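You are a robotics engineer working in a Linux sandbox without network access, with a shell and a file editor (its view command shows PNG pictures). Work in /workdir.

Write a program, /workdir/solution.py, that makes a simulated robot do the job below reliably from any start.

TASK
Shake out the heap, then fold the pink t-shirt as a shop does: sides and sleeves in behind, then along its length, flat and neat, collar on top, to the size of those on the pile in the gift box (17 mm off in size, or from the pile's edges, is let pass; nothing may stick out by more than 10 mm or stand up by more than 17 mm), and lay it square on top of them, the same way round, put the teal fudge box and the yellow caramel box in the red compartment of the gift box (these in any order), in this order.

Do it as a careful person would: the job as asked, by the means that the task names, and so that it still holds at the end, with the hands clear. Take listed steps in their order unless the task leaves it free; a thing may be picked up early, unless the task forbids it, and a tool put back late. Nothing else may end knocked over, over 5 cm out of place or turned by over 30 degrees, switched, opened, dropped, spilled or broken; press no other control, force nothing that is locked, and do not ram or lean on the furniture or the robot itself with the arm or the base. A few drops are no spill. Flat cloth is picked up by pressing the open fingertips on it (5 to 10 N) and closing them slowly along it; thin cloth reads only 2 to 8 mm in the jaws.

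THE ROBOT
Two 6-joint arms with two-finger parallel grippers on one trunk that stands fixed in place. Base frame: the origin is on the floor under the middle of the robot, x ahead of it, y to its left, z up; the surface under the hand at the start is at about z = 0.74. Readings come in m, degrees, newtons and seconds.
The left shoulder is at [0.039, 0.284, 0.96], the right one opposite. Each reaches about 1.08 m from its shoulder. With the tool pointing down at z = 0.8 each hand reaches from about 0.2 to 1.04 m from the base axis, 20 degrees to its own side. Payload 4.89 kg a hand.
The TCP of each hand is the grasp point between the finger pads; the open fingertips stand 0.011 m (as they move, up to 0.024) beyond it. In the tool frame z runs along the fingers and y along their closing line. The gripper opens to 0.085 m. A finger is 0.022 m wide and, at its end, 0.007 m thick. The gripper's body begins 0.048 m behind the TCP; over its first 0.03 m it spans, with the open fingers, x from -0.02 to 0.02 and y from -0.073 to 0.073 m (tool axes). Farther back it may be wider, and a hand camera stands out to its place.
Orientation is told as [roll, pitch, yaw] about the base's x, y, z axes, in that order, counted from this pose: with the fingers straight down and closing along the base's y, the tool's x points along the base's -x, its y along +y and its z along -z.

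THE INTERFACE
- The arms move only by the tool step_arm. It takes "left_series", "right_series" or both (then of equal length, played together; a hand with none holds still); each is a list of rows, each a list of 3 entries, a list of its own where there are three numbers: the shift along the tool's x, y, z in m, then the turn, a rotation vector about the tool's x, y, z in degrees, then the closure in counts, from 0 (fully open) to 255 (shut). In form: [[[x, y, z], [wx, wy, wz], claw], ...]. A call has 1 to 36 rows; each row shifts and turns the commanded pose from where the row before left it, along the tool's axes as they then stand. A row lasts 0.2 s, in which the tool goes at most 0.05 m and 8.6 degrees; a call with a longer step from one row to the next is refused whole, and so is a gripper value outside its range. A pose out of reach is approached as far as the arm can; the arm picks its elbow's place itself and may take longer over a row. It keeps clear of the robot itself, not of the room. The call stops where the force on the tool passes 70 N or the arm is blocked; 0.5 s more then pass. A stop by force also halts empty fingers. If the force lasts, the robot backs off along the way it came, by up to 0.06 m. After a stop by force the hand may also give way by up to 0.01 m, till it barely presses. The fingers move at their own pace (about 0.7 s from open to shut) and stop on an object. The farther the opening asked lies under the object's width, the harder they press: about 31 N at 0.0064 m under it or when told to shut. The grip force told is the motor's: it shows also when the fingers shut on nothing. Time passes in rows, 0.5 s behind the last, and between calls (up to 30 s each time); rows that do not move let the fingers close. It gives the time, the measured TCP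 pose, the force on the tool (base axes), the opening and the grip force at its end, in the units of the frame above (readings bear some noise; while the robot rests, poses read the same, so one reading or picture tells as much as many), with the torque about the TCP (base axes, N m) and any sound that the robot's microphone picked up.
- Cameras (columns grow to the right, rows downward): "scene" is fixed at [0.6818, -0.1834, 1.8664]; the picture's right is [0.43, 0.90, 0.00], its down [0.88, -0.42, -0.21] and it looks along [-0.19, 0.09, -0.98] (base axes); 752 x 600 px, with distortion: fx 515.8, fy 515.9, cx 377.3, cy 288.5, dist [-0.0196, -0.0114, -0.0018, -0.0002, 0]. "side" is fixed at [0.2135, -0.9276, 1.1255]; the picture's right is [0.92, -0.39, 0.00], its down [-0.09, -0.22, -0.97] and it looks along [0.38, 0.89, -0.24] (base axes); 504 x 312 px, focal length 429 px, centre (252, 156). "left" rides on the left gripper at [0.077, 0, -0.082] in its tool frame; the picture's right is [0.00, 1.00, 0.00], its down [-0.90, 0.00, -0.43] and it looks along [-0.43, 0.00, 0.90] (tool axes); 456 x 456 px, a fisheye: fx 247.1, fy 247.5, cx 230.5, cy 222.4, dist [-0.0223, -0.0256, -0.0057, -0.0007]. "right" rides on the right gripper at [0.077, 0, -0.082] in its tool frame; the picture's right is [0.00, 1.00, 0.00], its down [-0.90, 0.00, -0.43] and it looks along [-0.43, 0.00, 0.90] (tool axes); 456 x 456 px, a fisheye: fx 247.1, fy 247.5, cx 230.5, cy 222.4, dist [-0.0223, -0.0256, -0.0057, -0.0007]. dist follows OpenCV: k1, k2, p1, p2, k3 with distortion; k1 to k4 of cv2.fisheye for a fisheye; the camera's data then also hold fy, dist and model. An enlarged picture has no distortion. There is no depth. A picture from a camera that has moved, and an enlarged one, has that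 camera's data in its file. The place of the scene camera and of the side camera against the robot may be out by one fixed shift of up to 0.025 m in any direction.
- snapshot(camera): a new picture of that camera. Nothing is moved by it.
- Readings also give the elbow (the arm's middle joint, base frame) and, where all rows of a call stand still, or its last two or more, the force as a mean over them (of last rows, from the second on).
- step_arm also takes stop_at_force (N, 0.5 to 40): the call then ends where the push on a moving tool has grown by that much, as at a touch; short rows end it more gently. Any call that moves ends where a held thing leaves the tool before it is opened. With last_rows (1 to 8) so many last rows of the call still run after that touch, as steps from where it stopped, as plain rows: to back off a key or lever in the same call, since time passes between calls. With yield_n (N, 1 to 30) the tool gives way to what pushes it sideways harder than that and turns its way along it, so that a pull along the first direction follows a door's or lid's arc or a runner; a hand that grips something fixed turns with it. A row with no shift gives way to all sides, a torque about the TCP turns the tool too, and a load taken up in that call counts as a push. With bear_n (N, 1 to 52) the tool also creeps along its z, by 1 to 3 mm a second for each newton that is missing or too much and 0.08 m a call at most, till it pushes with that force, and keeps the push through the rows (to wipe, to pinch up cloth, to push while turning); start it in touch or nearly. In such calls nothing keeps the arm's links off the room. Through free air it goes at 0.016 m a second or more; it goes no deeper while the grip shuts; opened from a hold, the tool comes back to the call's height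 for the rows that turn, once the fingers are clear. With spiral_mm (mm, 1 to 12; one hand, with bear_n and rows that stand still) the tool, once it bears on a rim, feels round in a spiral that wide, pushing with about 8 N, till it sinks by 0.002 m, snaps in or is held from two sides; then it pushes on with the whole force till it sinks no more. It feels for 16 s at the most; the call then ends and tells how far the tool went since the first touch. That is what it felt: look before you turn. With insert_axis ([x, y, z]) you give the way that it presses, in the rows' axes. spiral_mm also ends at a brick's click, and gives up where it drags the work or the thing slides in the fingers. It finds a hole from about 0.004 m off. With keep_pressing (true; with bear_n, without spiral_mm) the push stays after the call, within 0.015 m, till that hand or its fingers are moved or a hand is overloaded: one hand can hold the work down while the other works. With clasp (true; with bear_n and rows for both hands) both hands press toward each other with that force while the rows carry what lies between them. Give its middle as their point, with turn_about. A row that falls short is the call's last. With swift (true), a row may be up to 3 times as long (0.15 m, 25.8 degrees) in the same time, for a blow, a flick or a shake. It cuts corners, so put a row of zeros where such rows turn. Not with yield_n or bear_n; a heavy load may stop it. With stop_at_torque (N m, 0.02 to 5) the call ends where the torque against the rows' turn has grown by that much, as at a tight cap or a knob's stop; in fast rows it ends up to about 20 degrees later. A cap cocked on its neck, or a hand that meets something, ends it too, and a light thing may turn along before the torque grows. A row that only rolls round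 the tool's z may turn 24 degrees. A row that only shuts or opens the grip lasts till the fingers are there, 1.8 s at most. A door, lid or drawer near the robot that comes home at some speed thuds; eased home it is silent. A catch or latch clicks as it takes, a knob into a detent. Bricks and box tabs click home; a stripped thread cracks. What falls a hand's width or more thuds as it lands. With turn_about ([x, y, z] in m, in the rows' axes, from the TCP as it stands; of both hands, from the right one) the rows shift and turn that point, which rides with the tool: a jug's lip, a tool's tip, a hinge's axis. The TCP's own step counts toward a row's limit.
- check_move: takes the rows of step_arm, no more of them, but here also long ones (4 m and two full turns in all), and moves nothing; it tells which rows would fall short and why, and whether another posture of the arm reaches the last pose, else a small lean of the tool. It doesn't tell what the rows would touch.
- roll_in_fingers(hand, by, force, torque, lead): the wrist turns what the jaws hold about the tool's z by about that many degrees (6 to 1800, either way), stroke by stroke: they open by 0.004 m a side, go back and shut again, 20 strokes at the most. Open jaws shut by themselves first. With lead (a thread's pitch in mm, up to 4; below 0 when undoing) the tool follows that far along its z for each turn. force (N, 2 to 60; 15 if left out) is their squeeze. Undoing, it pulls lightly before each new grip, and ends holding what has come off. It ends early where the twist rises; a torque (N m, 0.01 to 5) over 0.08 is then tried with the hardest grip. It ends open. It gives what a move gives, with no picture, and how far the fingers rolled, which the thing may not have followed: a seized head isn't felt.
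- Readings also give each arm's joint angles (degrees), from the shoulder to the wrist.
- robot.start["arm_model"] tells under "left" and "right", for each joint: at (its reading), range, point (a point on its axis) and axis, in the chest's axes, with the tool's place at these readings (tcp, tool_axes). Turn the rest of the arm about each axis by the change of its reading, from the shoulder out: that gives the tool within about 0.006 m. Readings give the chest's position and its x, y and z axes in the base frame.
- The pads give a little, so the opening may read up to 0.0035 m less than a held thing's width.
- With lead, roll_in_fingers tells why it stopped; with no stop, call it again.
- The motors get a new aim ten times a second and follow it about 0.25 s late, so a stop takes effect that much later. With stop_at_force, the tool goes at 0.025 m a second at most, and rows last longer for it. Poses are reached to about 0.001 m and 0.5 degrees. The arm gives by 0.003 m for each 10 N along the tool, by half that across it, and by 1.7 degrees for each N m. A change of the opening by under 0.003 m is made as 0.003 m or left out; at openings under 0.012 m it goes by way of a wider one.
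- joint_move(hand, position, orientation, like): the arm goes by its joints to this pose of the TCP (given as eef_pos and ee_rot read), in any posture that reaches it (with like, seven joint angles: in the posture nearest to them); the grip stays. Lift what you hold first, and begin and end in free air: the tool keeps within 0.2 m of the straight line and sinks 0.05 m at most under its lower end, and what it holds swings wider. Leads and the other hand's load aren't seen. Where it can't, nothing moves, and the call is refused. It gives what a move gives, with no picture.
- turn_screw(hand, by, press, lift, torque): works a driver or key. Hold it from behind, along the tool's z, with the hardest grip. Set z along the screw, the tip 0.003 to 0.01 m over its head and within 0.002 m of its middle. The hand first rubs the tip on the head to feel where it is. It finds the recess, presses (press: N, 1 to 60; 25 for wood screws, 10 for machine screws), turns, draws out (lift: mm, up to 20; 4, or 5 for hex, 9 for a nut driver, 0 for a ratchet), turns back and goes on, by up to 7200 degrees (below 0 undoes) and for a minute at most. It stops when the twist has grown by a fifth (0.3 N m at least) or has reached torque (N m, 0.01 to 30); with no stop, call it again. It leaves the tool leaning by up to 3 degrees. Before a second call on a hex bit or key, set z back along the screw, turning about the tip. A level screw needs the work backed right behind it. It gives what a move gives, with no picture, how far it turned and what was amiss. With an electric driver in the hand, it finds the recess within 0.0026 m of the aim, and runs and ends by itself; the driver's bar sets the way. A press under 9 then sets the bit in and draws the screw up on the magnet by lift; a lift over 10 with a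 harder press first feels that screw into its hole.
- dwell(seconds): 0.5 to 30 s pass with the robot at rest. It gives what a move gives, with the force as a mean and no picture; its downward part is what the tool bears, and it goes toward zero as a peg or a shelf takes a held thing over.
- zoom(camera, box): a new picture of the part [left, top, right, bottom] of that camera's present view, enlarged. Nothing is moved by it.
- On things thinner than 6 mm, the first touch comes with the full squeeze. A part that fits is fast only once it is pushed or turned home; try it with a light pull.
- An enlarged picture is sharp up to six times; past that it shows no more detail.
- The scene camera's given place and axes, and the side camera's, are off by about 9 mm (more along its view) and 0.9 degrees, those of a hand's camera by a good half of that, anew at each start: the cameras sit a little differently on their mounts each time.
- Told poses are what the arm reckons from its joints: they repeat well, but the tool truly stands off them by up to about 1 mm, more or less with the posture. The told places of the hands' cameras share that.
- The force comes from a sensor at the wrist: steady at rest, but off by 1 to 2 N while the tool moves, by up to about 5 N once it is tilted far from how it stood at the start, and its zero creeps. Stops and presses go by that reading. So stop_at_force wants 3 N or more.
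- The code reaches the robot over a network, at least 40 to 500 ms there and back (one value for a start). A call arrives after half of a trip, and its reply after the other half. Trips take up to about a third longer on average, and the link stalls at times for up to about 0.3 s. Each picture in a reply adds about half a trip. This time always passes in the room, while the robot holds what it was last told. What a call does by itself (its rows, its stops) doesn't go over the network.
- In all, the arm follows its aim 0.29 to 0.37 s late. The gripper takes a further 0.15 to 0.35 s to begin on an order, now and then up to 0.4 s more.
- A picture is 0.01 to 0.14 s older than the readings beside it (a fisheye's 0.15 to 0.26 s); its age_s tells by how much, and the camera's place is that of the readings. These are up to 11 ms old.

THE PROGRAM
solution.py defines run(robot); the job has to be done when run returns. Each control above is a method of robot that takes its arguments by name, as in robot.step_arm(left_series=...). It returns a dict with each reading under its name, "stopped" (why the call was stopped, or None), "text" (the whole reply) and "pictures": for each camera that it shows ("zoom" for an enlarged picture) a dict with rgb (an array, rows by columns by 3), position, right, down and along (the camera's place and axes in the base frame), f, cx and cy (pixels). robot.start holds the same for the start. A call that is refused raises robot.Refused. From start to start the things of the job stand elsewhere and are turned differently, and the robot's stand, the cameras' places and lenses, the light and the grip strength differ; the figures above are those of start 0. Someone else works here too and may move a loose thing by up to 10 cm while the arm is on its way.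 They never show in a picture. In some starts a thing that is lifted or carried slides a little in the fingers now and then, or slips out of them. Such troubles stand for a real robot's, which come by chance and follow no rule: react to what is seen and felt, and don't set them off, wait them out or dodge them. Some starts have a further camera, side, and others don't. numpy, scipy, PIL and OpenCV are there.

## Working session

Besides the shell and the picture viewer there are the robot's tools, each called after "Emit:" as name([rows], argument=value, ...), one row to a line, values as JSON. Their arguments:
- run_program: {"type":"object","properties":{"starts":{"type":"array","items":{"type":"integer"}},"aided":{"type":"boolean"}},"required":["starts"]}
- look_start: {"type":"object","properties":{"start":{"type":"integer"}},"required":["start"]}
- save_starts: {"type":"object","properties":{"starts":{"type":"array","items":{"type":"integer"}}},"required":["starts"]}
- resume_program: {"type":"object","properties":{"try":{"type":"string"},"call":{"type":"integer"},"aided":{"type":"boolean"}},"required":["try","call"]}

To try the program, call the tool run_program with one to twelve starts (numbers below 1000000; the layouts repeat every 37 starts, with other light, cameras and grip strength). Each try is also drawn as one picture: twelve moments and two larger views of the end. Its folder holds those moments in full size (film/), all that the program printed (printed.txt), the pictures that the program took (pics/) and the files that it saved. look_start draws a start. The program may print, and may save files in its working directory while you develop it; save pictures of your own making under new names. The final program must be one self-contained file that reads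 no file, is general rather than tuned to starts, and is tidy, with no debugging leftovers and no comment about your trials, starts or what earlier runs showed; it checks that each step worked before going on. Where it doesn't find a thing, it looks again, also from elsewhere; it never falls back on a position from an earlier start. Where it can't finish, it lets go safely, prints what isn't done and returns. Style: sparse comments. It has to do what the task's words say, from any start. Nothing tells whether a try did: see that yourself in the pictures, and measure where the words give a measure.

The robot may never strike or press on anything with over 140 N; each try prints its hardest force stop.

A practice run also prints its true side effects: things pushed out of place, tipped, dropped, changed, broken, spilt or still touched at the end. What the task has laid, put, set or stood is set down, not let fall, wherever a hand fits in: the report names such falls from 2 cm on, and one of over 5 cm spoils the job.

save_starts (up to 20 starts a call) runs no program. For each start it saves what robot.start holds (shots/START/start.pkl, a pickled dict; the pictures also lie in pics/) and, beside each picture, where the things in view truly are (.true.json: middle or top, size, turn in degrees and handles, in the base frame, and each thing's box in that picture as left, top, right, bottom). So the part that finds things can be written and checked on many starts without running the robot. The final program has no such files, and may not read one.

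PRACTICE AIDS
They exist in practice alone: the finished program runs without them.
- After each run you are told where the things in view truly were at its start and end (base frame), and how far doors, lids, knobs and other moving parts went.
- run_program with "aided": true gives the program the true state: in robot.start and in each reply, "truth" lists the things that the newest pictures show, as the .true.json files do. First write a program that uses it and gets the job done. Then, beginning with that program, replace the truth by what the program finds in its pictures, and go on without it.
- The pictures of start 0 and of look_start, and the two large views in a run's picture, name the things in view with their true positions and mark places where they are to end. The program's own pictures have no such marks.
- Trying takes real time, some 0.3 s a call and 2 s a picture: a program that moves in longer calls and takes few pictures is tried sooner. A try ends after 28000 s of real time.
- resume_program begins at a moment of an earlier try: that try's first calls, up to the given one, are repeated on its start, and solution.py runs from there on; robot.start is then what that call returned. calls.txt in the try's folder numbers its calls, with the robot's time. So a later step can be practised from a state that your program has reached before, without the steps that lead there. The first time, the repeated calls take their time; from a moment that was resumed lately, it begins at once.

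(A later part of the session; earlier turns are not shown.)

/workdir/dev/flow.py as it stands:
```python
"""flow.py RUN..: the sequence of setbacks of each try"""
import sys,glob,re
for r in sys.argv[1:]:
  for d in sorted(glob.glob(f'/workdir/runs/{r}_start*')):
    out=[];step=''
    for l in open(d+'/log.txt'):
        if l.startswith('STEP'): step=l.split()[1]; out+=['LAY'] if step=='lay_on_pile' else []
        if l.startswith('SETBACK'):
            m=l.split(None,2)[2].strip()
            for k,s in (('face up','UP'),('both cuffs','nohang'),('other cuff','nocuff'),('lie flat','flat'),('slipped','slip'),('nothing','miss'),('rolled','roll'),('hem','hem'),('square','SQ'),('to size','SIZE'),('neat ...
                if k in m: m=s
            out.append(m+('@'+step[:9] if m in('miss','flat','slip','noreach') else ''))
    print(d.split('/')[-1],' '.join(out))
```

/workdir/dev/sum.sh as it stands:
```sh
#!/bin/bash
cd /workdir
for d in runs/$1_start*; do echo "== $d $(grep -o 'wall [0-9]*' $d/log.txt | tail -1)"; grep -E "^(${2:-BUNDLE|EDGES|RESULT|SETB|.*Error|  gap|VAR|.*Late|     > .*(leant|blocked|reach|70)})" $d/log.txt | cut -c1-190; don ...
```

Emit:
run_program(starts=[89,76,84,88,92,79,7,40,80,82,53,54], aided=true)

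```text
start 89: the program ran to its end; ended at 256 s after 111 calls; force stops 0; side effects: none; picture: runs/034_start89/film.png
truly, at the start (base frame, m): pink t-shirt middle [0.993, -0.368, 0.772], its own corners (two of the hem, then the upper outer ends) [[0.976, -0.445, 0.741], [0.988, -0.373, 0.741], [1.101, -0.347, 0.741], [0.904, -0.4, 0.741]], the middle of its top edge [1.037, -0.293, 0.745], 21% lying open; teal fudge box middle [0.626, 0.322, 0.76], turned -94.0 degrees; red compartment of the gift box top [0.701, 0.257, 0.752], turned -94.0 degrees; yellow caramel box middle [0.618, 0.202, 0.76], turned -94.0 degrees; present board middle [0.804, 0.25, 0.744], turned -94.0 degrees; folded white t-shirt middle [0.863, 0.245, 0.783], turned -93.0 degrees; brown gift box middle [0.836, 0.248, 0.762], turned -94.0 degrees; folded red t-shirt middle [0.869, 0.243, 0.762], turned -94.0 degrees
truly, at the end (base frame, m): pink t-shirt middle [0.779, -0.101, 0.759], its own corners (two of the hem, then the upper outer ends) [[0.783, -0.252, 0.745], [0.739, -0.291, 0.745], [0.815, -0.087, 0.746], [0.82, -0.08, 0.746]], the middle of its top edge [0.79, 0.073, 0.752], 34% lying open; teal fudge box middle [0.626, 0.322, 0.76], turned -94.0 degrees; red compartment of the gift box top [0.7, 0.257, 0.752], turned -94.0 degrees; yellow caramel box middle [0.618, 0.202, 0.76], turned -94.0 degrees; folded white t-shirt middle [0.863, 0.245, 0.783], turned -93.0 degrees; brown gift box middle [0.836, 0.248, 0.762], turned -94.0 degrees; present board middle [0.804, 0.25, 0.744], turned -94.0 degrees; folded red t-shirt middle [0.869, 0.243, 0.762], turned -94.0 degrees; lollipop board middle [0.89, 0.02, 0.539], turned -90.0 degrees
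Shaking the shirt out again: it doesn't lie square on the pile.

start 76: the program ran to its end; ended at 227 s after 102 calls; force stops 0; side effects: none; picture: runs/034_start76/film.png
truly, at the start (base frame, m): pink t-shirt middle [0.613, -0.433, 0.772], its own corners (two of the hem, then the upper outer ends) [[0.562, -0.493, 0.741], [0.606, -0.435, 0.741], [0.719, -0.466, 0.741], [0.52, -0.419, 0.741]], the middle of its top edge [0.688, -0.388, 0.745], 21% lying open; teal fudge box middle [0.905, 0.309, 0.76], turned -132.0 degrees; red compartment of the gift box top [0.923, 0.212, 0.752], turned -132.0 degrees; yellow caramel box middle [0.825, 0.22, 0.76], turned -132.0 degrees
truly, at the end (base frame, m): pink t-shirt middle [0.685, -0.066, 0.763], its own corners (two of the hem, then the upper outer ends) [[0.72, -0.066, 0.741], [0.618, -0.168, 0.742], [0.694, -0.132, 0.743], [0.69, -0.107, 0.774]], the middle of its top edge [0.745, -0.06, 0.746], 24% lying open; teal fudge box middle [0.905, 0.309, 0.76], turned -132.0 degrees; red compartment of the gift box top [0.923, 0.212, 0.752], turned -132.0 degrees; yellow caramel box middle [0.825, 0.22, 0.76], turned -132.0 degrees; present board middle [1.001, 0.143, 0.744], turned -132.0 degrees; brown gift box middle [1.025, 0.122, 0.762], turned -132.0 degrees; folded white t-shirt middle [1.044, 0.103, 0.783], turned -131.0 degrees; folded red t-shirt middle [1.053, 0.099, 0.762], turned -132.0 degrees
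Shaking the shirt out again: it isn't folded neatly.

start 84: the program ran to its end; ended at 242 s after 103 calls; force stops 0; side effects: none; picture: runs/034_start84/film.png
truly, at the start (base frame, m): pink t-shirt middle [0.557, -0.312, 0.772], its own corners (two of the hem, then the upper outer ends) [[0.517, -0.381, 0.741], [0.55, -0.316, 0.741], [0.666, -0.326, 0.741], [0.462, -0.315, 0.741]], the middle of its top edge [0.622, -0.255, 0.745], 21% lying open; teal fudge box middle [0.841, 0.407, 0.76], turned 8.0 degrees; red compartment of the gift box top [0.848, 0.286, 0.752], turned -132.0 degrees; yellow caramel box middle [0.749, 0.293, 0.76], turned -132.0 degrees
truly, at the end (base frame, m): pink t-shirt middle [0.955, 0.185, 0.806], its own corners (two of the hem, then the upper outer ends) [[1.085, 0.17, 0.81], [0.979, 0.07, 0.796], [0.951, 0.157, 0.804], [0.948, 0.128, 0.819]], the middle of its top edge [1.039, 0.113, 0.795], 26% lying open; teal fudge box middle [0.841, 0.407, 0.76], turned 8.0 degrees; red compartment of the gift box top [0.848, 0.286, 0.752], turned -132.0 degrees; yellow caramel box middle [0.749, 0.293, 0.76], turned -132.0 degrees; folded white t-shirt middle [0.969, 0.176, 0.783], turned -131.0 degrees; brown gift box middle [0.949, 0.195, 0.762], turned -132.0 degrees; folded red t-shirt middle [0.977, 0.172, 0.762], turned -132.0 degrees; present board middle [0.925, 0.217, 0.744], turned -132.0 degrees
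Shaking the shirt out again: FORCED.

start 88: the program ran to its end; ended at 241 s after 104 calls; force stops 0; side effects: none; picture: runs/034_start88/film.png
truly, at the start (base frame, m): pink t-shirt middle [0.652, -0.422, 0.772], its own corners (two of the hem, then the upper outer ends) [[0.676, -0.498, 0.741], [0.65, -0.43, 0.741], [0.736, -0.35, 0.741], [0.591, -0.494, 0.741]], the middle of its top edge [0.654, -0.335, 0.745], 21% lying open; teal fudge box middle [0.265, 0.289, 0.76], turned -26.0 degrees; red compartment of the gift box top [0.351, 0.235, 0.752], turned -94.0 degrees; yellow caramel box middle [0.258, 0.193, 0.76], turned 6.0 degrees; folded white t-shirt middle [0.513, 0.222, 0.783], turned -94.0 degrees; folded red t-shirt middle [0.519, 0.219, 0.762], turned -94.0 degrees; brown gift box middle [0.487, 0.225, 0.762], turned -94.0 degrees; present board middle [0.454, 0.228, 0.744], turned -94.0 degrees
truly, at the end (base frame, m): pink t-shirt middle [0.492, 0.22, 0.807], its own corners (two of the hem, then the upper outer ends) [[0.613, 0.3, 0.803], [0.577, 0.183, 0.799], [0.489, 0.161, 0.815], [0.52, 0.25, 0.799]], the middle of its top edge [0.603, 0.191, 0.796], 27% lying open; teal fudge box middle [0.265, 0.289, 0.76], turned -26.0 degrees; red compartment of the gift box top [0.351, 0.235, 0.752], turned -94.0 degrees; yellow caramel box middle [0.258, 0.193, 0.76], turned 6.0 degrees; folded white t-shirt middle [0.513, 0.222, 0.783], turned -94.0 degrees; folded red t-shirt middle [0.519, 0.219, 0.762], turned -94.0 degrees; brown gift box middle [0.487, 0.225, 0.762], turned -94.0 degrees; present board middle [0.454, 0.228, 0.744], turned -94.0 degrees
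Shaking the shirt out again: FORCED.

start 92: the program ran to its end; ended at 263 s after 102 calls; force stops 0; side effects: none; picture: runs/034_start92/film.png
truly, at the start (base frame, m): pink t-shirt middle [0.756, -0.367, 0.772], its own corners (two of the hem, then the upper outer ends) [[0.774, -0.445, 0.741], [0.754, -0.375, 0.741], [0.845, -0.302, 0.741], [0.69, -0.434, 0.741]], the middle of its top edge [0.765, -0.281, 0.745], 20% lying open; teal fudge box middle [0.376, 0.348, 0.76], turned -94.0 degrees; red compartment of the gift box top [0.45, 0.282, 0.752], turned -94.0 degrees; yellow caramel box middle [0.367, 0.228, 0.76], turned -94.0 degrees; folded white t-shirt middle [0.612, 0.269, 0.783], turned -94.0 degrees; folded red t-shirt middle [0.618, 0.266, 0.762], turned -95.0 degrees; brown gift box middle [0.585, 0.272, 0.762], turned -94.0 degrees; present board middle [0.553, 0.275, 0.744], turned -94.0 degrees; red checked napkin middle [0.743, 0.663, 0.76], its own corners [[0.638, 0.687, 0.741], [0.693, 0.612, 0.741], [0.704, 0.584, 0.741], [0.854, 0.733, 0.741]], 26% lying open
truly, at the end (base frame, m): pink t-shirt middle [0.541, -0.025, 0.764], its own corners (two of the hem, then the upper outer ends) [[0.592, -0.116, 0.742], [0.498, -0.156, 0.742], [0.595, -0.11, 0.775], [0.582, -0.024, 0.762]], the middle of its top edge [0.589, 0.076, 0.764], 24% lying open; teal fudge box middle [0.376, 0.348, 0.76], turned -94.0 degrees; red compartment of the gift box top [0.449, 0.282, 0.752], turned -94.0 degrees; yellow caramel box middle [0.367, 0.228, 0.76], turned -94.0 degrees; folded white t-shirt middle [0.612, 0.269, 0.783], turned -94.0 degrees; folded red t-shirt middle [0.618, 0.266, 0.762], turned -95.0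 degrees; brown gift box middle [0.585, 0.272, 0.762], turned -94.0 degrees; present board middle [0.553, 0.275, 0.744], turned -94.0 degrees
Shaking the shirt out again: FORCED.

start 79: the program ran to its end; ended at 236 s after 102 calls; force stops 0; side effects: none; picture: runs/034_start79/film.png
truly, at the start (base frame, m): pink t-shirt middle [0.696, -0.319, 0.772], its own corners (two of the hem, then the upper outer ends) [[0.73, -0.391, 0.741], [0.696, -0.327, 0.741], [0.769, -0.237, 0.741], [0.646, -0.399, 0.741]], the middle of its top edge [0.686, -0.233, 0.745], 21% lying open; teal fudge box middle [0.335, 0.33, 0.76], turned -97.0 degrees; red compartment of the gift box top [0.406, 0.26, 0.752], turned -97.0 degrees; yellow caramel box middle [0.32, 0.254, 0.76], turned -177.0 degrees; folded white t-shirt middle [0.567, 0.239, 0.783], turned -97.0 degrees; folded red t-shirt middle [0.573, 0.233, 0.762], turned -97.0 degrees; brown gift box middle [0.541, 0.244, 0.762], turned -97.0 degrees; present board middle [0.508, 0.248, 0.744], turned -97.0 degrees
truly, at the end (base frame, m): pink t-shirt middle [0.555, -0.093, 0.76], its own corners (two of the hem, then the upper outer ends) [[0.514, -0.255, 0.756], [0.564, -0.254, 0.753], [0.632, -0.082, 0.748], [0.627, -0.048, 0.752]], the middle of its top edge [0.587, 0.051, 0.755], 29% lying open; teal fudge box middle [0.335, 0.33, 0.76], turned -97.0 degrees; red compartment of the gift box top [0.406, 0.26, 0.752], turned -97.0 degrees; yellow caramel box middle [0.32, 0.254, 0.76], turned -177.0 degrees; folded white t-shirt middle [0.567, 0.239, 0.783], turned -97.0 degrees; folded red t-shirt middle [0.573, 0.233, 0.762], turned -97.0 degrees; brown gift box middle [0.54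, 0.244, 0.762], turned -97.0 degrees; present board middle [0.508, 0.248, 0.744], turned -97.0 degrees
Shaking the shirt out again: it isn't folded neatly.

start 7: the program ran to its end; ended at 219 s after 102 calls; force stops 0; side effects: none; picture: runs/034_start7/film.png
truly, at the start (base frame, m): pink t-shirt middle [0.742, -0.312, 0.772], its own corners (two of the hem, then the upper outer ends) [[0.726, -0.389, 0.741], [0.737, -0.317, 0.741], [0.85, -0.29, 0.741], [0.653, -0.345, 0.741]], the middle of its top edge [0.785, -0.237, 0.745], 21% lying open; teal fudge box middle [0.383, 0.39, 0.76], turned -93.0 degrees; red compartment of the gift box top [0.459, 0.327, 0.752], turned -93.0 degrees; yellow caramel box middle [0.378, 0.27, 0.76], turned -93.0 degrees; folded white t-shirt middle [0.622, 0.318, 0.783], turned -92.0 degrees; folded red t-shirt middle [0.628, 0.317, 0.762], turned -93.0 degrees; brown gift box middle [0.595, 0.321, 0.762], turned -93.0 degrees; present board middle [0.562, 0.322, 0.744], turned -93.0 degrees
truly, at the end (base frame, m): pink t-shirt middle [0.558, 0.032, 0.768], its own corners (two of the hem, then the upper outer ends) [[0.645, 0.038, 0.762], [0.625, 0.043, 0.748], [0.576, 0.067, 0.755], [0.587, 0.008, 0.789]], the middle of its top edge [0.568, 0.118, 0.771], 20% lying open; teal fudge box middle [0.383, 0.39, 0.76], turned -93.0 degrees; red compartment of the gift box top [0.459, 0.327, 0.752], turned -93.0 degrees; yellow caramel box middle [0.378, 0.27, 0.76], turned -93.0 degrees; folded white t-shirt middle [0.622, 0.318, 0.783], turned -92.0 degrees; folded red t-shirt middle [0.628, 0.316, 0.762], turned -93.0 degrees; brown gift box middle [0.595, 0.321, 0.762], turned -93.0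 degrees; present board middle [0.562, 0.322, 0.744], turned -93.0 degrees
Shaking the shirt out again: it isn't folded to size.

start 40: the program ran to its end; ended at 435 s after 174 calls; force stops 0; side effects: none; picture: runs/034_start40/film.png
truly, at the start (base frame, m): pink t-shirt middle [0.744, -0.4, 0.772], its own corners (two of the hem, then the upper outer ends) [[0.751, -0.479, 0.741], [0.74, -0.407, 0.741], [0.841, -0.348, 0.741], [0.668, -0.458, 0.741]], the middle of its top edge [0.764, -0.316, 0.745], 20% lying open; teal fudge box middle [0.373, 0.288, 0.76], turned -81.0 degrees; red compartment of the gift box top [0.46, 0.241, 0.752], turned -81.0 degrees; yellow caramel box middle [0.392, 0.169, 0.76], turned -81.0 degrees; folded white t-shirt middle [0.621, 0.266, 0.783], turned -80.0 degrees; folded red t-shirt middle [0.629, 0.273, 0.762], turned -81.0 degrees; brown gift box middle [0.594, 0.263, 0.762], turned -81.0 degrees; present board middle [0.562, 0.258, 0.744], turned -81.0 degrees
truly, at the end (base frame, m): pink t-shirt middle [0.462, -0.176, 0.749], its own corners (two of the hem, then the upper outer ends) [[0.432, -0.433, 0.748], [0.533, -0.183, 0.758], [0.474, -0.019, 0.752], [0.636, -0.244, 0.746]], the middle of its top edge [0.506, -0.018, 0.751], 46% lying open; teal fudge box middle [0.373, 0.288, 0.76], turned -81.0 degrees; red compartment of the gift box top [0.46, 0.241, 0.752], turned -81.0 degrees; yellow caramel box middle [0.392, 0.169, 0.76], turned -81.0 degrees; folded white t-shirt middle [0.621, 0.266, 0.783], turned -80.0 degrees; folded red t-shirt middle [0.629, 0.273, 0.762], turned -81.0 degrees; brown gift box middle [0.594, 0.263, 0.762], turned -81.0 degrees; present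 board middle [0.562, 0.258, 0.744], turned -81.0 degrees
Shaking the shirt out again: something sticks out of the folded sides.
Shaking the shirt out again: it doesn't hang by both cuffs.
Shaking the shirt out again: it doesn't hang by both cuffs.

start 80: the program ran to its end; ended at 245 s after 102 calls; force stops 0; side effects: none; picture: runs/034_start80/film.png
truly, at the start (base frame, m): pink t-shirt middle [0.786, -0.467, 0.772], its own corners (two of the hem, then the upper outer ends) [[0.776, -0.546, 0.741], [0.782, -0.473, 0.741], [0.893, -0.438, 0.741], [0.7, -0.506, 0.741]], the middle of its top edge [0.825, -0.389, 0.745], 20% lying open; teal fudge box middle [0.423, 0.257, 0.76], turned -87.0 degrees; red compartment of the gift box top [0.505, 0.201, 0.752], turned -87.0 degrees; yellow caramel box middle [0.429, 0.137, 0.76], turned -87.0 degrees; folded white t-shirt middle [0.668, 0.208, 0.783], turned -87.0 degrees; folded red t-shirt middle [0.676, 0.211, 0.762], turned -87.0 degrees; brown gift box middle [0.64, 0.208, 0.762], turned -87.0 degrees; present board middle [0.608, 0.206, 0.744], turned -87.0 degrees
truly, at the end (base frame, m): pink t-shirt middle [0.585, -0.15, 0.759], its own corners (two of the hem, then the upper outer ends) [[0.579, -0.301, 0.744], [0.526, -0.321, 0.744], [0.621, -0.137, 0.741], [0.598, -0.112, 0.749]], the middle of its top edge [0.587, 0.013, 0.771], 32% lying open; teal fudge box middle [0.423, 0.257, 0.76], turned -87.0 degrees; red compartment of the gift box top [0.505, 0.201, 0.752], turned -87.0 degrees; yellow caramel box middle [0.429, 0.137, 0.76], turned -87.0 degrees; folded white t-shirt middle [0.668, 0.208, 0.783], turned -87.0 degrees; present board middle [0.608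, 0.206, 0.744], turned -87.0 degrees; brown gift box middle [0.641, 0.208, 0.762], turned -87.0 degrees; folded red t-shirt middle [0.676, 0.211, 0.762], turned -87.0 degrees
Shaking the shirt out again: it doesn't lie square on the pile.

start 82: the program ran to its end; ended at 255 s after 114 calls; force stops 0; side effects: none; picture: runs/034_start82/film.png
truly, at the start (base frame, m): pink t-shirt middle [0.854, -0.403, 0.772], its own corners (two of the hem, then the upper outer ends) [[0.889, -0.474, 0.741], [0.854, -0.41, 0.741], [0.926, -0.319, 0.741], [0.805, -0.483, 0.741]], the middle of its top edge [0.843, -0.317, 0.745], 20% lying open; teal fudge box middle [0.463, 0.277, 0.76], turned -88.0 degrees; red compartment of the gift box top [0.544, 0.219, 0.752], turned -88.0 degrees; yellow caramel box middle [0.467, 0.157, 0.76], turned -88.0 degrees; folded white t-shirt middle [0.707, 0.222, 0.783], turned -88.0 degrees; brown gift box middle [0.679, 0.223, 0.762], turned -88.0 degrees; present board middle [0.647, 0.222, 0.744], turned -88.0 degrees; folded red t-shirt middle [0.715, 0.224, 0.762], turned -89.0 degrees
truly, at the end (base frame, m): pink t-shirt middle [0.632, -0.344, 0.757], its own corners (two of the hem, then the upper outer ends) [[0.624, -0.169, 0.749], [0.688, -0.166, 0.747], [0.57, -0.268, 0.751], [0.57, -0.354, 0.741]], the middle of its top edge [0.538, -0.482, 0.768], 34% lying open; teal fudge box middle [0.463, 0.277, 0.76], turned -88.0 degrees; red compartment of the gift box top [0.543, 0.219, 0.752], turned -88.0 degrees; yellow caramel box middle [0.467, 0.157, 0.76], turned -88.0 degrees; folded white t-shirt middle [0.706, 0.222, 0.783], turned -88.0 degrees; folded red t-shirt middle [0.715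, 0.224, 0.762], turned -89.0 degrees; brown gift box middle [0.679, 0.223, 0.762], turned -88.0 degrees; present board middle [0.647, 0.222, 0.744], turned -88.0 degrees
Shaking the shirt out again: FORCED.
Shaking the shirt out again: it doesn't open out.

start 53: the program ran to its end; ended at 270 s after 116 calls; force stops 0; side effects: none; picture: runs/034_start53/film.png
truly, at the start (base frame, m): pink t-shirt middle [0.731, -0.448, 0.772], its own corners (two of the hem, then the upper outer ends) [[0.705, -0.524, 0.741], [0.725, -0.453, 0.741], [0.841, -0.44, 0.741], [0.639, -0.47, 0.741]], the middle of its top edge [0.783, -0.379, 0.745], 21% lying open; teal fudge box middle [0.313, 0.26, 0.76], turned 109.0 degrees; red compartment of the gift box top [0.401, 0.18, 0.752], turned -90.0 degrees; yellow caramel box middle [0.323, 0.12, 0.76], turned -90.0 degrees; folded white t-shirt middle [0.565, 0.179, 0.783], turned -90.0 degrees; folded red t-shirt middle [0.571, 0.179, 0.762], turned -90.0 degrees; brown gift box middle [0.537, 0.18, 0.762], turned -90.0 degrees; present board middle [0.505, 0.18, 0.744], turned -90.0 degrees
truly, at the end (base frame, m): pink t-shirt middle [0.563, -0.35, 0.76], its own corners (two of the hem, then the upper outer ends) [[0.59, -0.205, 0.751], [0.605, -0.176, 0.747], [0.518, -0.319, 0.741], [0.559, -0.367, 0.768]], the middle of its top edge [0.518, -0.518, 0.77], 31% lying open; teal fudge box middle [0.313, 0.26, 0.76], turned 109.0 degrees; red compartment of the gift box top [0.401, 0.18, 0.752], turned -90.0 degrees; yellow caramel box middle [0.323, 0.12, 0.76], turned -90.0 degrees; folded white t-shirt middle [0.565, 0.179, 0.783], turned -90.0 degrees; folded red t-shirt middle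 [0.571, 0.18, 0.762], turned -90.0 degrees; brown gift box middle [0.537, 0.18, 0.762], turned -90.0 degrees; present board middle [0.505, 0.18, 0.744], turned -90.0 degrees
Shaking the shirt out again: it isn't folded to size.
Shaking the shirt out again: it doesn't open out.

start 54: the program ran to its end; ended at 246 s after 102 calls; force stops 0; side effects: none; picture: runs/034_start54/film.png
truly, at the start (base frame, m): pink t-shirt middle [0.871, -0.382, 0.772], its own corners (two of the hem, then the upper outer ends) [[0.892, -0.459, 0.741], [0.869, -0.389, 0.741], [0.958, -0.314, 0.741], [0.807, -0.451, 0.741]], the middle of its top edge [0.877, -0.295, 0.745], 21% lying open; teal fudge box middle [0.472, 0.328, 0.76], turned -93.0 degrees; red compartment of the gift box top [0.548, 0.264, 0.752], turned -93.0 degrees; yellow caramel box middle [0.467, 0.208, 0.76], turned -93.0 degrees; folded white t-shirt middle [0.711, 0.255, 0.783], turned -92.0 degrees; present board middle [0.651, 0.259, 0.744], turned -93.0 degrees; brown gift box middle [0.684, 0.258, 0.762], turned -93.0 degrees; folded red t-shirt middle [0.717, 0.253, 0.762], turned -93.0 degrees
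truly, at the end (base frame, m): pink t-shirt middle [0.636, -0.037, 0.767], its own corners (two of the hem, then the upper outer ends) [[0.696, -0.018, 0.742], [0.701, -0.027, 0.767], [0.633, -0.019, 0.774], [0.683, -0.057, 0.791]], the middle of its top edge [0.661, 0.053, 0.754], 19% lying open; teal fudge box middle [0.472, 0.328, 0.76], turned -93.0 degrees; red compartment of the gift box top [0.548, 0.265, 0.752], turned -93.0 degrees; yellow caramel box middle [0.467, 0.208, 0.76], turned -93.0 degrees; folded white t-shirt middle [0.711, 0.256, 0.783], turned -92.0 degrees; brown gift box middle [0.684, 0.258, 0.762], turned -93.0 degrees; folded red t-shirt middle [0.717, 0.254, 0.762], turned -93.0 degrees; present board middle [0.651, 0.259, 0.744], turned -93.0 degrees
Shaking the shirt out again: it isn't folded to size.
```

```bash
cd /workdir && python3 dev/flow.py 034 | cut -c1-200; dev/sum.sh 034 'BUNDLE|EDGES|RESULT  |  gap' | cut -c1-170; python3 dev/skew.py 034; python3 dev/bund.py 034
```

```text
034_start40 stick nohang nohang
034_start53 LAY SIZE it lay in the gift box it doesn't open out
034_start54 LAY SIZE it lay in the gift box
034_start7 LAY SIZE it lay in the gift box
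034_start76 LAY NEAT it lay in the gift box
034_start79 LAY NEAT it lay in the gift box
034_start80 LAY SQ it lay in the gift box
034_start82 LAY FORCED it lay in the gift box it doesn't open out
034_start84 miss@fold_left LAY FORCED
034_start88 LAY FORCED
034_start89 its cuff was out of reach LAY SQ it lay in the gift box
034_start92 LAY FORCED it lay in the gift box
== runs/034_start40 wall 2684
  gap -0.019
  gap -0.007
== runs/034_start53 wall 1890
BUNDLE (0.4824,-0.2245) yaw 0.4 size 0.1972 x 0.1867 out 0.0035 vs pile [-0.0856 -0.4046] -0.1
EDGES [-15.  13.  19.   5.]
RESULT  top 0.828 corners [[-114, 84], [-115, -87], [85, -78], [78, 114]] z [15, 15, 13, -10] hem [[78, 114], [62, -56]] neck [90.  1.]
BUNDLE (0.5523,0.1856) yaw 6.0 size 0.2319 x 0.2054 out 0.0046 vs pile [-0.0124  0.0049] 5.6
  gap -0.08
== runs/034_start54 wall 1829
BUNDLE (0.5693,-0.1439) yaw 2.3 size 0.2067 x 0.1917 out 0.0116 vs pile [-0.1231 -0.4056] 5.0
EDGES [-3.  5. 17.  4.]
RESULT  top 0.826 corners [[-116, 81], [-96, -83], [99, -73], [93, 85]] z [12, 10, 9, 7] hem [[87, 84], [100, -49]] neck [96.  6.]
BUNDLE (0.7074,0.2602) yaw 1.0 size 0.2266 x 0.2088 out 0.0083 vs pile [-0.0044  0.0047] 3.7
  gap -0.0
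== runs/034_start7 wall 1727
BUNDLE (0.4880,-0.0827) yaw 0.2 size 0.1998 x 0.1925 out 0.0014 vs pile [-0.1111 -0.4063] 3.2
EDGES [-21.  15.   9.  20.]
RESULT  top 0.821 corners [[-125, -79], [79, -100], [93, 94], [-110, 92]] z [5, -10, 7, 18] hem [[94, 90], [66, -96]] neck [82. -5.]
BUNDLE (0.6009,0.3151) yaw -5.0 size 0.2234 x 0.2199 out 0.0073 vs pile [-0.0188 -0.0032] -2.1
  gap -0.015
== runs/034_start76 wall 1825
BUNDLE (0.6334,-0.1674) yaw -1.4 size 0.1995 x 0.1766 out 0.0036 vs pile [-0.1268 -0.4778] 40.1
EDGES [-20.  17.  13.   0.]
RESULT  top 0.834 corners [[-117, 81], [-111, -73], [77, -80], [92, 64]] z [10, 7, 3, 5] hem [[21, 78], [44, -77]] neck [83. 10.]
BUNDLE (1.0322,0.1232) yaw -37.8 size 0.2252 x 0.2019 out 0.0127 vs pile [-0.0201  0.004 ] 3.6
== runs/034_start79 wall 1782
BUNDLE (0.4833,-0.1550) yaw 1.7 size 0.2007 x 0.1866 out 0.0070 vs pile [-0.0352 -0.4033] 8.9
EDGES [-22.  17.  11.   6.]
RESULT  top 0.829 corners [[-111, -87], [73, -82], [72, 89], [-121, 86]] z [15, 5, 5, 16] hem [[72, 89], [42, -95]] neck [81.  9.]
BUNDLE (0.5493,0.2449) yaw -5.7 size 0.2238 x 0.2071 out 0.0132 vs pile [-0.0199  0.0017] 1.5
  gap -0.078
== runs/034_start80 wall 1711
BUNDLE (0.5018,-0.2052) yaw 2.6 size 0.1990 x 0.1707 out 0.0023 vs pile [-0.1836 -0.4067] -0.1
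EDGES [-18.  11. -12.   5.]
RESULT  top 0.828 corners [[-111, 78], [-114, -83], [76, -90], [88, 70]] z [9, 16, 23, 3] hem [[99, 50], [88, -75]] neck [ 81. -14.]
BUNDLE (0.6516,0.2022) yaw -0.2 size 0.2222 x 0.1811 out 0.0046 vs pile [-0.0152 -0.0066] -2.9
  gap -0.04
== runs/034_start82 wall 1940
BUNDLE (0.5554,-0.1838) yaw 1.6 size 0.2055 x 0.1911 out 0.0167 vs pile [-0.1617 -0.4025] 0.4
EDGES [-12.   7.   7.  -4.]
RESULT  top 0.831 corners [[-101, 87], [-108, -73], [86, -85], [85, 90]] z [18, 12, 13, 6] hem [[97, 70], [84, -69]] neck [ 91. -11.]
BUNDLE (0.7000,0.2246) yaw 4.4 size 0.2242 x 0.1904 out 0.0048 vs pile [-0.0085  0.0028] 3.2
  gap -0.016
== runs/034_start84 wall 1750
BUNDLE (0.5625,-0.1117) yaw 2.9 size 0.2075 x 0.1707 out 0.0036 vs pile [-0.1134 -0.4878] 44.4
EDGES [-9.  9.  1.  0.]
RESULT  top 0.827 corners [[-112, 78], [-114, -79], [89, -90], [86, 91]] z [7, 18, 5, 11] hem [[91, 72], [77, -73]] neck [94. -2.]
BUNDLE (0.9644,0.1839) yaw -40.6 size 0.2313 x 0.1904 out 0.0051 vs pile [-0.0083 -0.0001] 0.9
== runs/034_start88 wall 1755
BUNDLE (0.4746,-0.1844) yaw 2.9 size 0.1998 x 0.1797 out 0.0067 vs pile [-0.0096 -0.4083] 7.1
EDGES [-9. 11.  4.  6.]
RESULT  top 0.829 corners [[-116, -76], [102, -79], [89, 92], [-106, 75]] z [15, 3, 5, 5] hem [[94, 85], [67, -34]] neck [ 92. -25.]
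BUNDLE (0.5044,0.2220) yaw -4.0 size 0.2307 x 0.1985 out 0.0073 vs pile [-0.0099 -0.0008] 0.2
== runs/034_start89 wall 1854
BUNDLE (0.6809,-0.1413) yaw 0.4 size 0.1944 x 0.1929 out 0.0192 vs pile [-0.1518 -0.3986] 4.4
EDGES [-22.   7.  -7.   6.]
RESULT  top 0.833 corners [[-106, -89], [75, -88], [79, 71], [-112, 73]] z [8, 5, 3, 7] hem [[-85, 50], [-20, -70]] neck [82.  1.]
BUNDLE (0.8455,0.2398) yaw -3.2 size 0.2137 x 0.1872 out 0.0076 vs pile [-0.0147 -0.0067] 0.8
== runs/034_start92 wall 1739
BUNDLE (0.4863,-0.1165) yaw -0.3 size 0.2017 x 0.1785 out 0.0016 vs pile [-0.099  -0.3956] 3.7
EDGES [-14.   5.  11.  -1.]
RESULT  top 0.827 corners [[-108, -80], [81, -88], [95, 103], [-106, 84]] z [16, 11, -1, 11] hem [[96, 99], [82, -43]] neck [ 91. -10.]
BUNDLE (0.6044,0.2758) yaw -2.3 size 0.2225 x 0.1981 out 0.0087 vs pile [-0.0088  0.0041] 1.7
  gap -0.032
034_start53  neck   27    8    0    0   -2    1 | hem   -2   -4  -13   11 | open 3.1 4.0  7.1 7.7 |  5.2  4.9
034_start54  neck   29    8    9    5    1    6 | hem    3   -1    3   11 | open 2.6 4.0  7.6 3.3 |  1.7  6.0
034_start7   neck   28    5    4    4   -5   -5 | hem   -9  -11   -2   -8 | open 2.7 4.0  6.3 8.4 |  5.9  3.4
034_start76  neck   32    5    3    3   26   10 | hem   -1   -6    4   32 | open 3.7 4.1  6.3 5.9 |  5.2  4.1
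034_start79  neck   27    9    9    8    5    9 | hem  -12  -13  -21   -7 | open 4.9 3.6  7.6 8.5 |  5.6  4.5
034_start80  neck   24    4    0   -3  -10  -14 | hem  -10  -10  -16   -6 | open 4.4 4.4  5.9 7.7 |  2.6  4.6
034_start82  neck   19   -3    4   -5   -5  -11 | hem    3   -3    2   11 | open 2.9 4.0  7.2 4.8 |  3.8  3.3
034_start84  neck   17   -5   -8   -5   -5   -2 | hem  -12   -7   -8    9 | open 3.3 4.0  7.9 7.3 |  2.8  4.0
034_start88  neck   14   -7  -10  -12  -21  -25 | hem    3   -6   -6   17 | open 3.6 3.9  5.2 7.3 |  4.6  4.0
034_start89  neck   11   -1  -12  -17   -6    1 | hem  -33  -29  -37  -10 | open 3.1 3.6  6.4 8.4 |  2.3  4.2
034_start92  neck   22    1   -9   -9   -5  -10 | hem   -4   -5  -10   14 | open 3.7 3.7  6.1 8.5 |  4.4  4.9
[22.8  2.2 -0.8 -2.9 -2.5 -3.6 -6.8 -8.7 -9.5  6.7  3.5  3.9  6.7  7.1  4.   4.4]
[ 6.5  5.1  7.2  7.4 10.9 10.2 10.   7.2 11.5 12.6  0.7  0.2  0.8  1.6  1.4  0.7]
```

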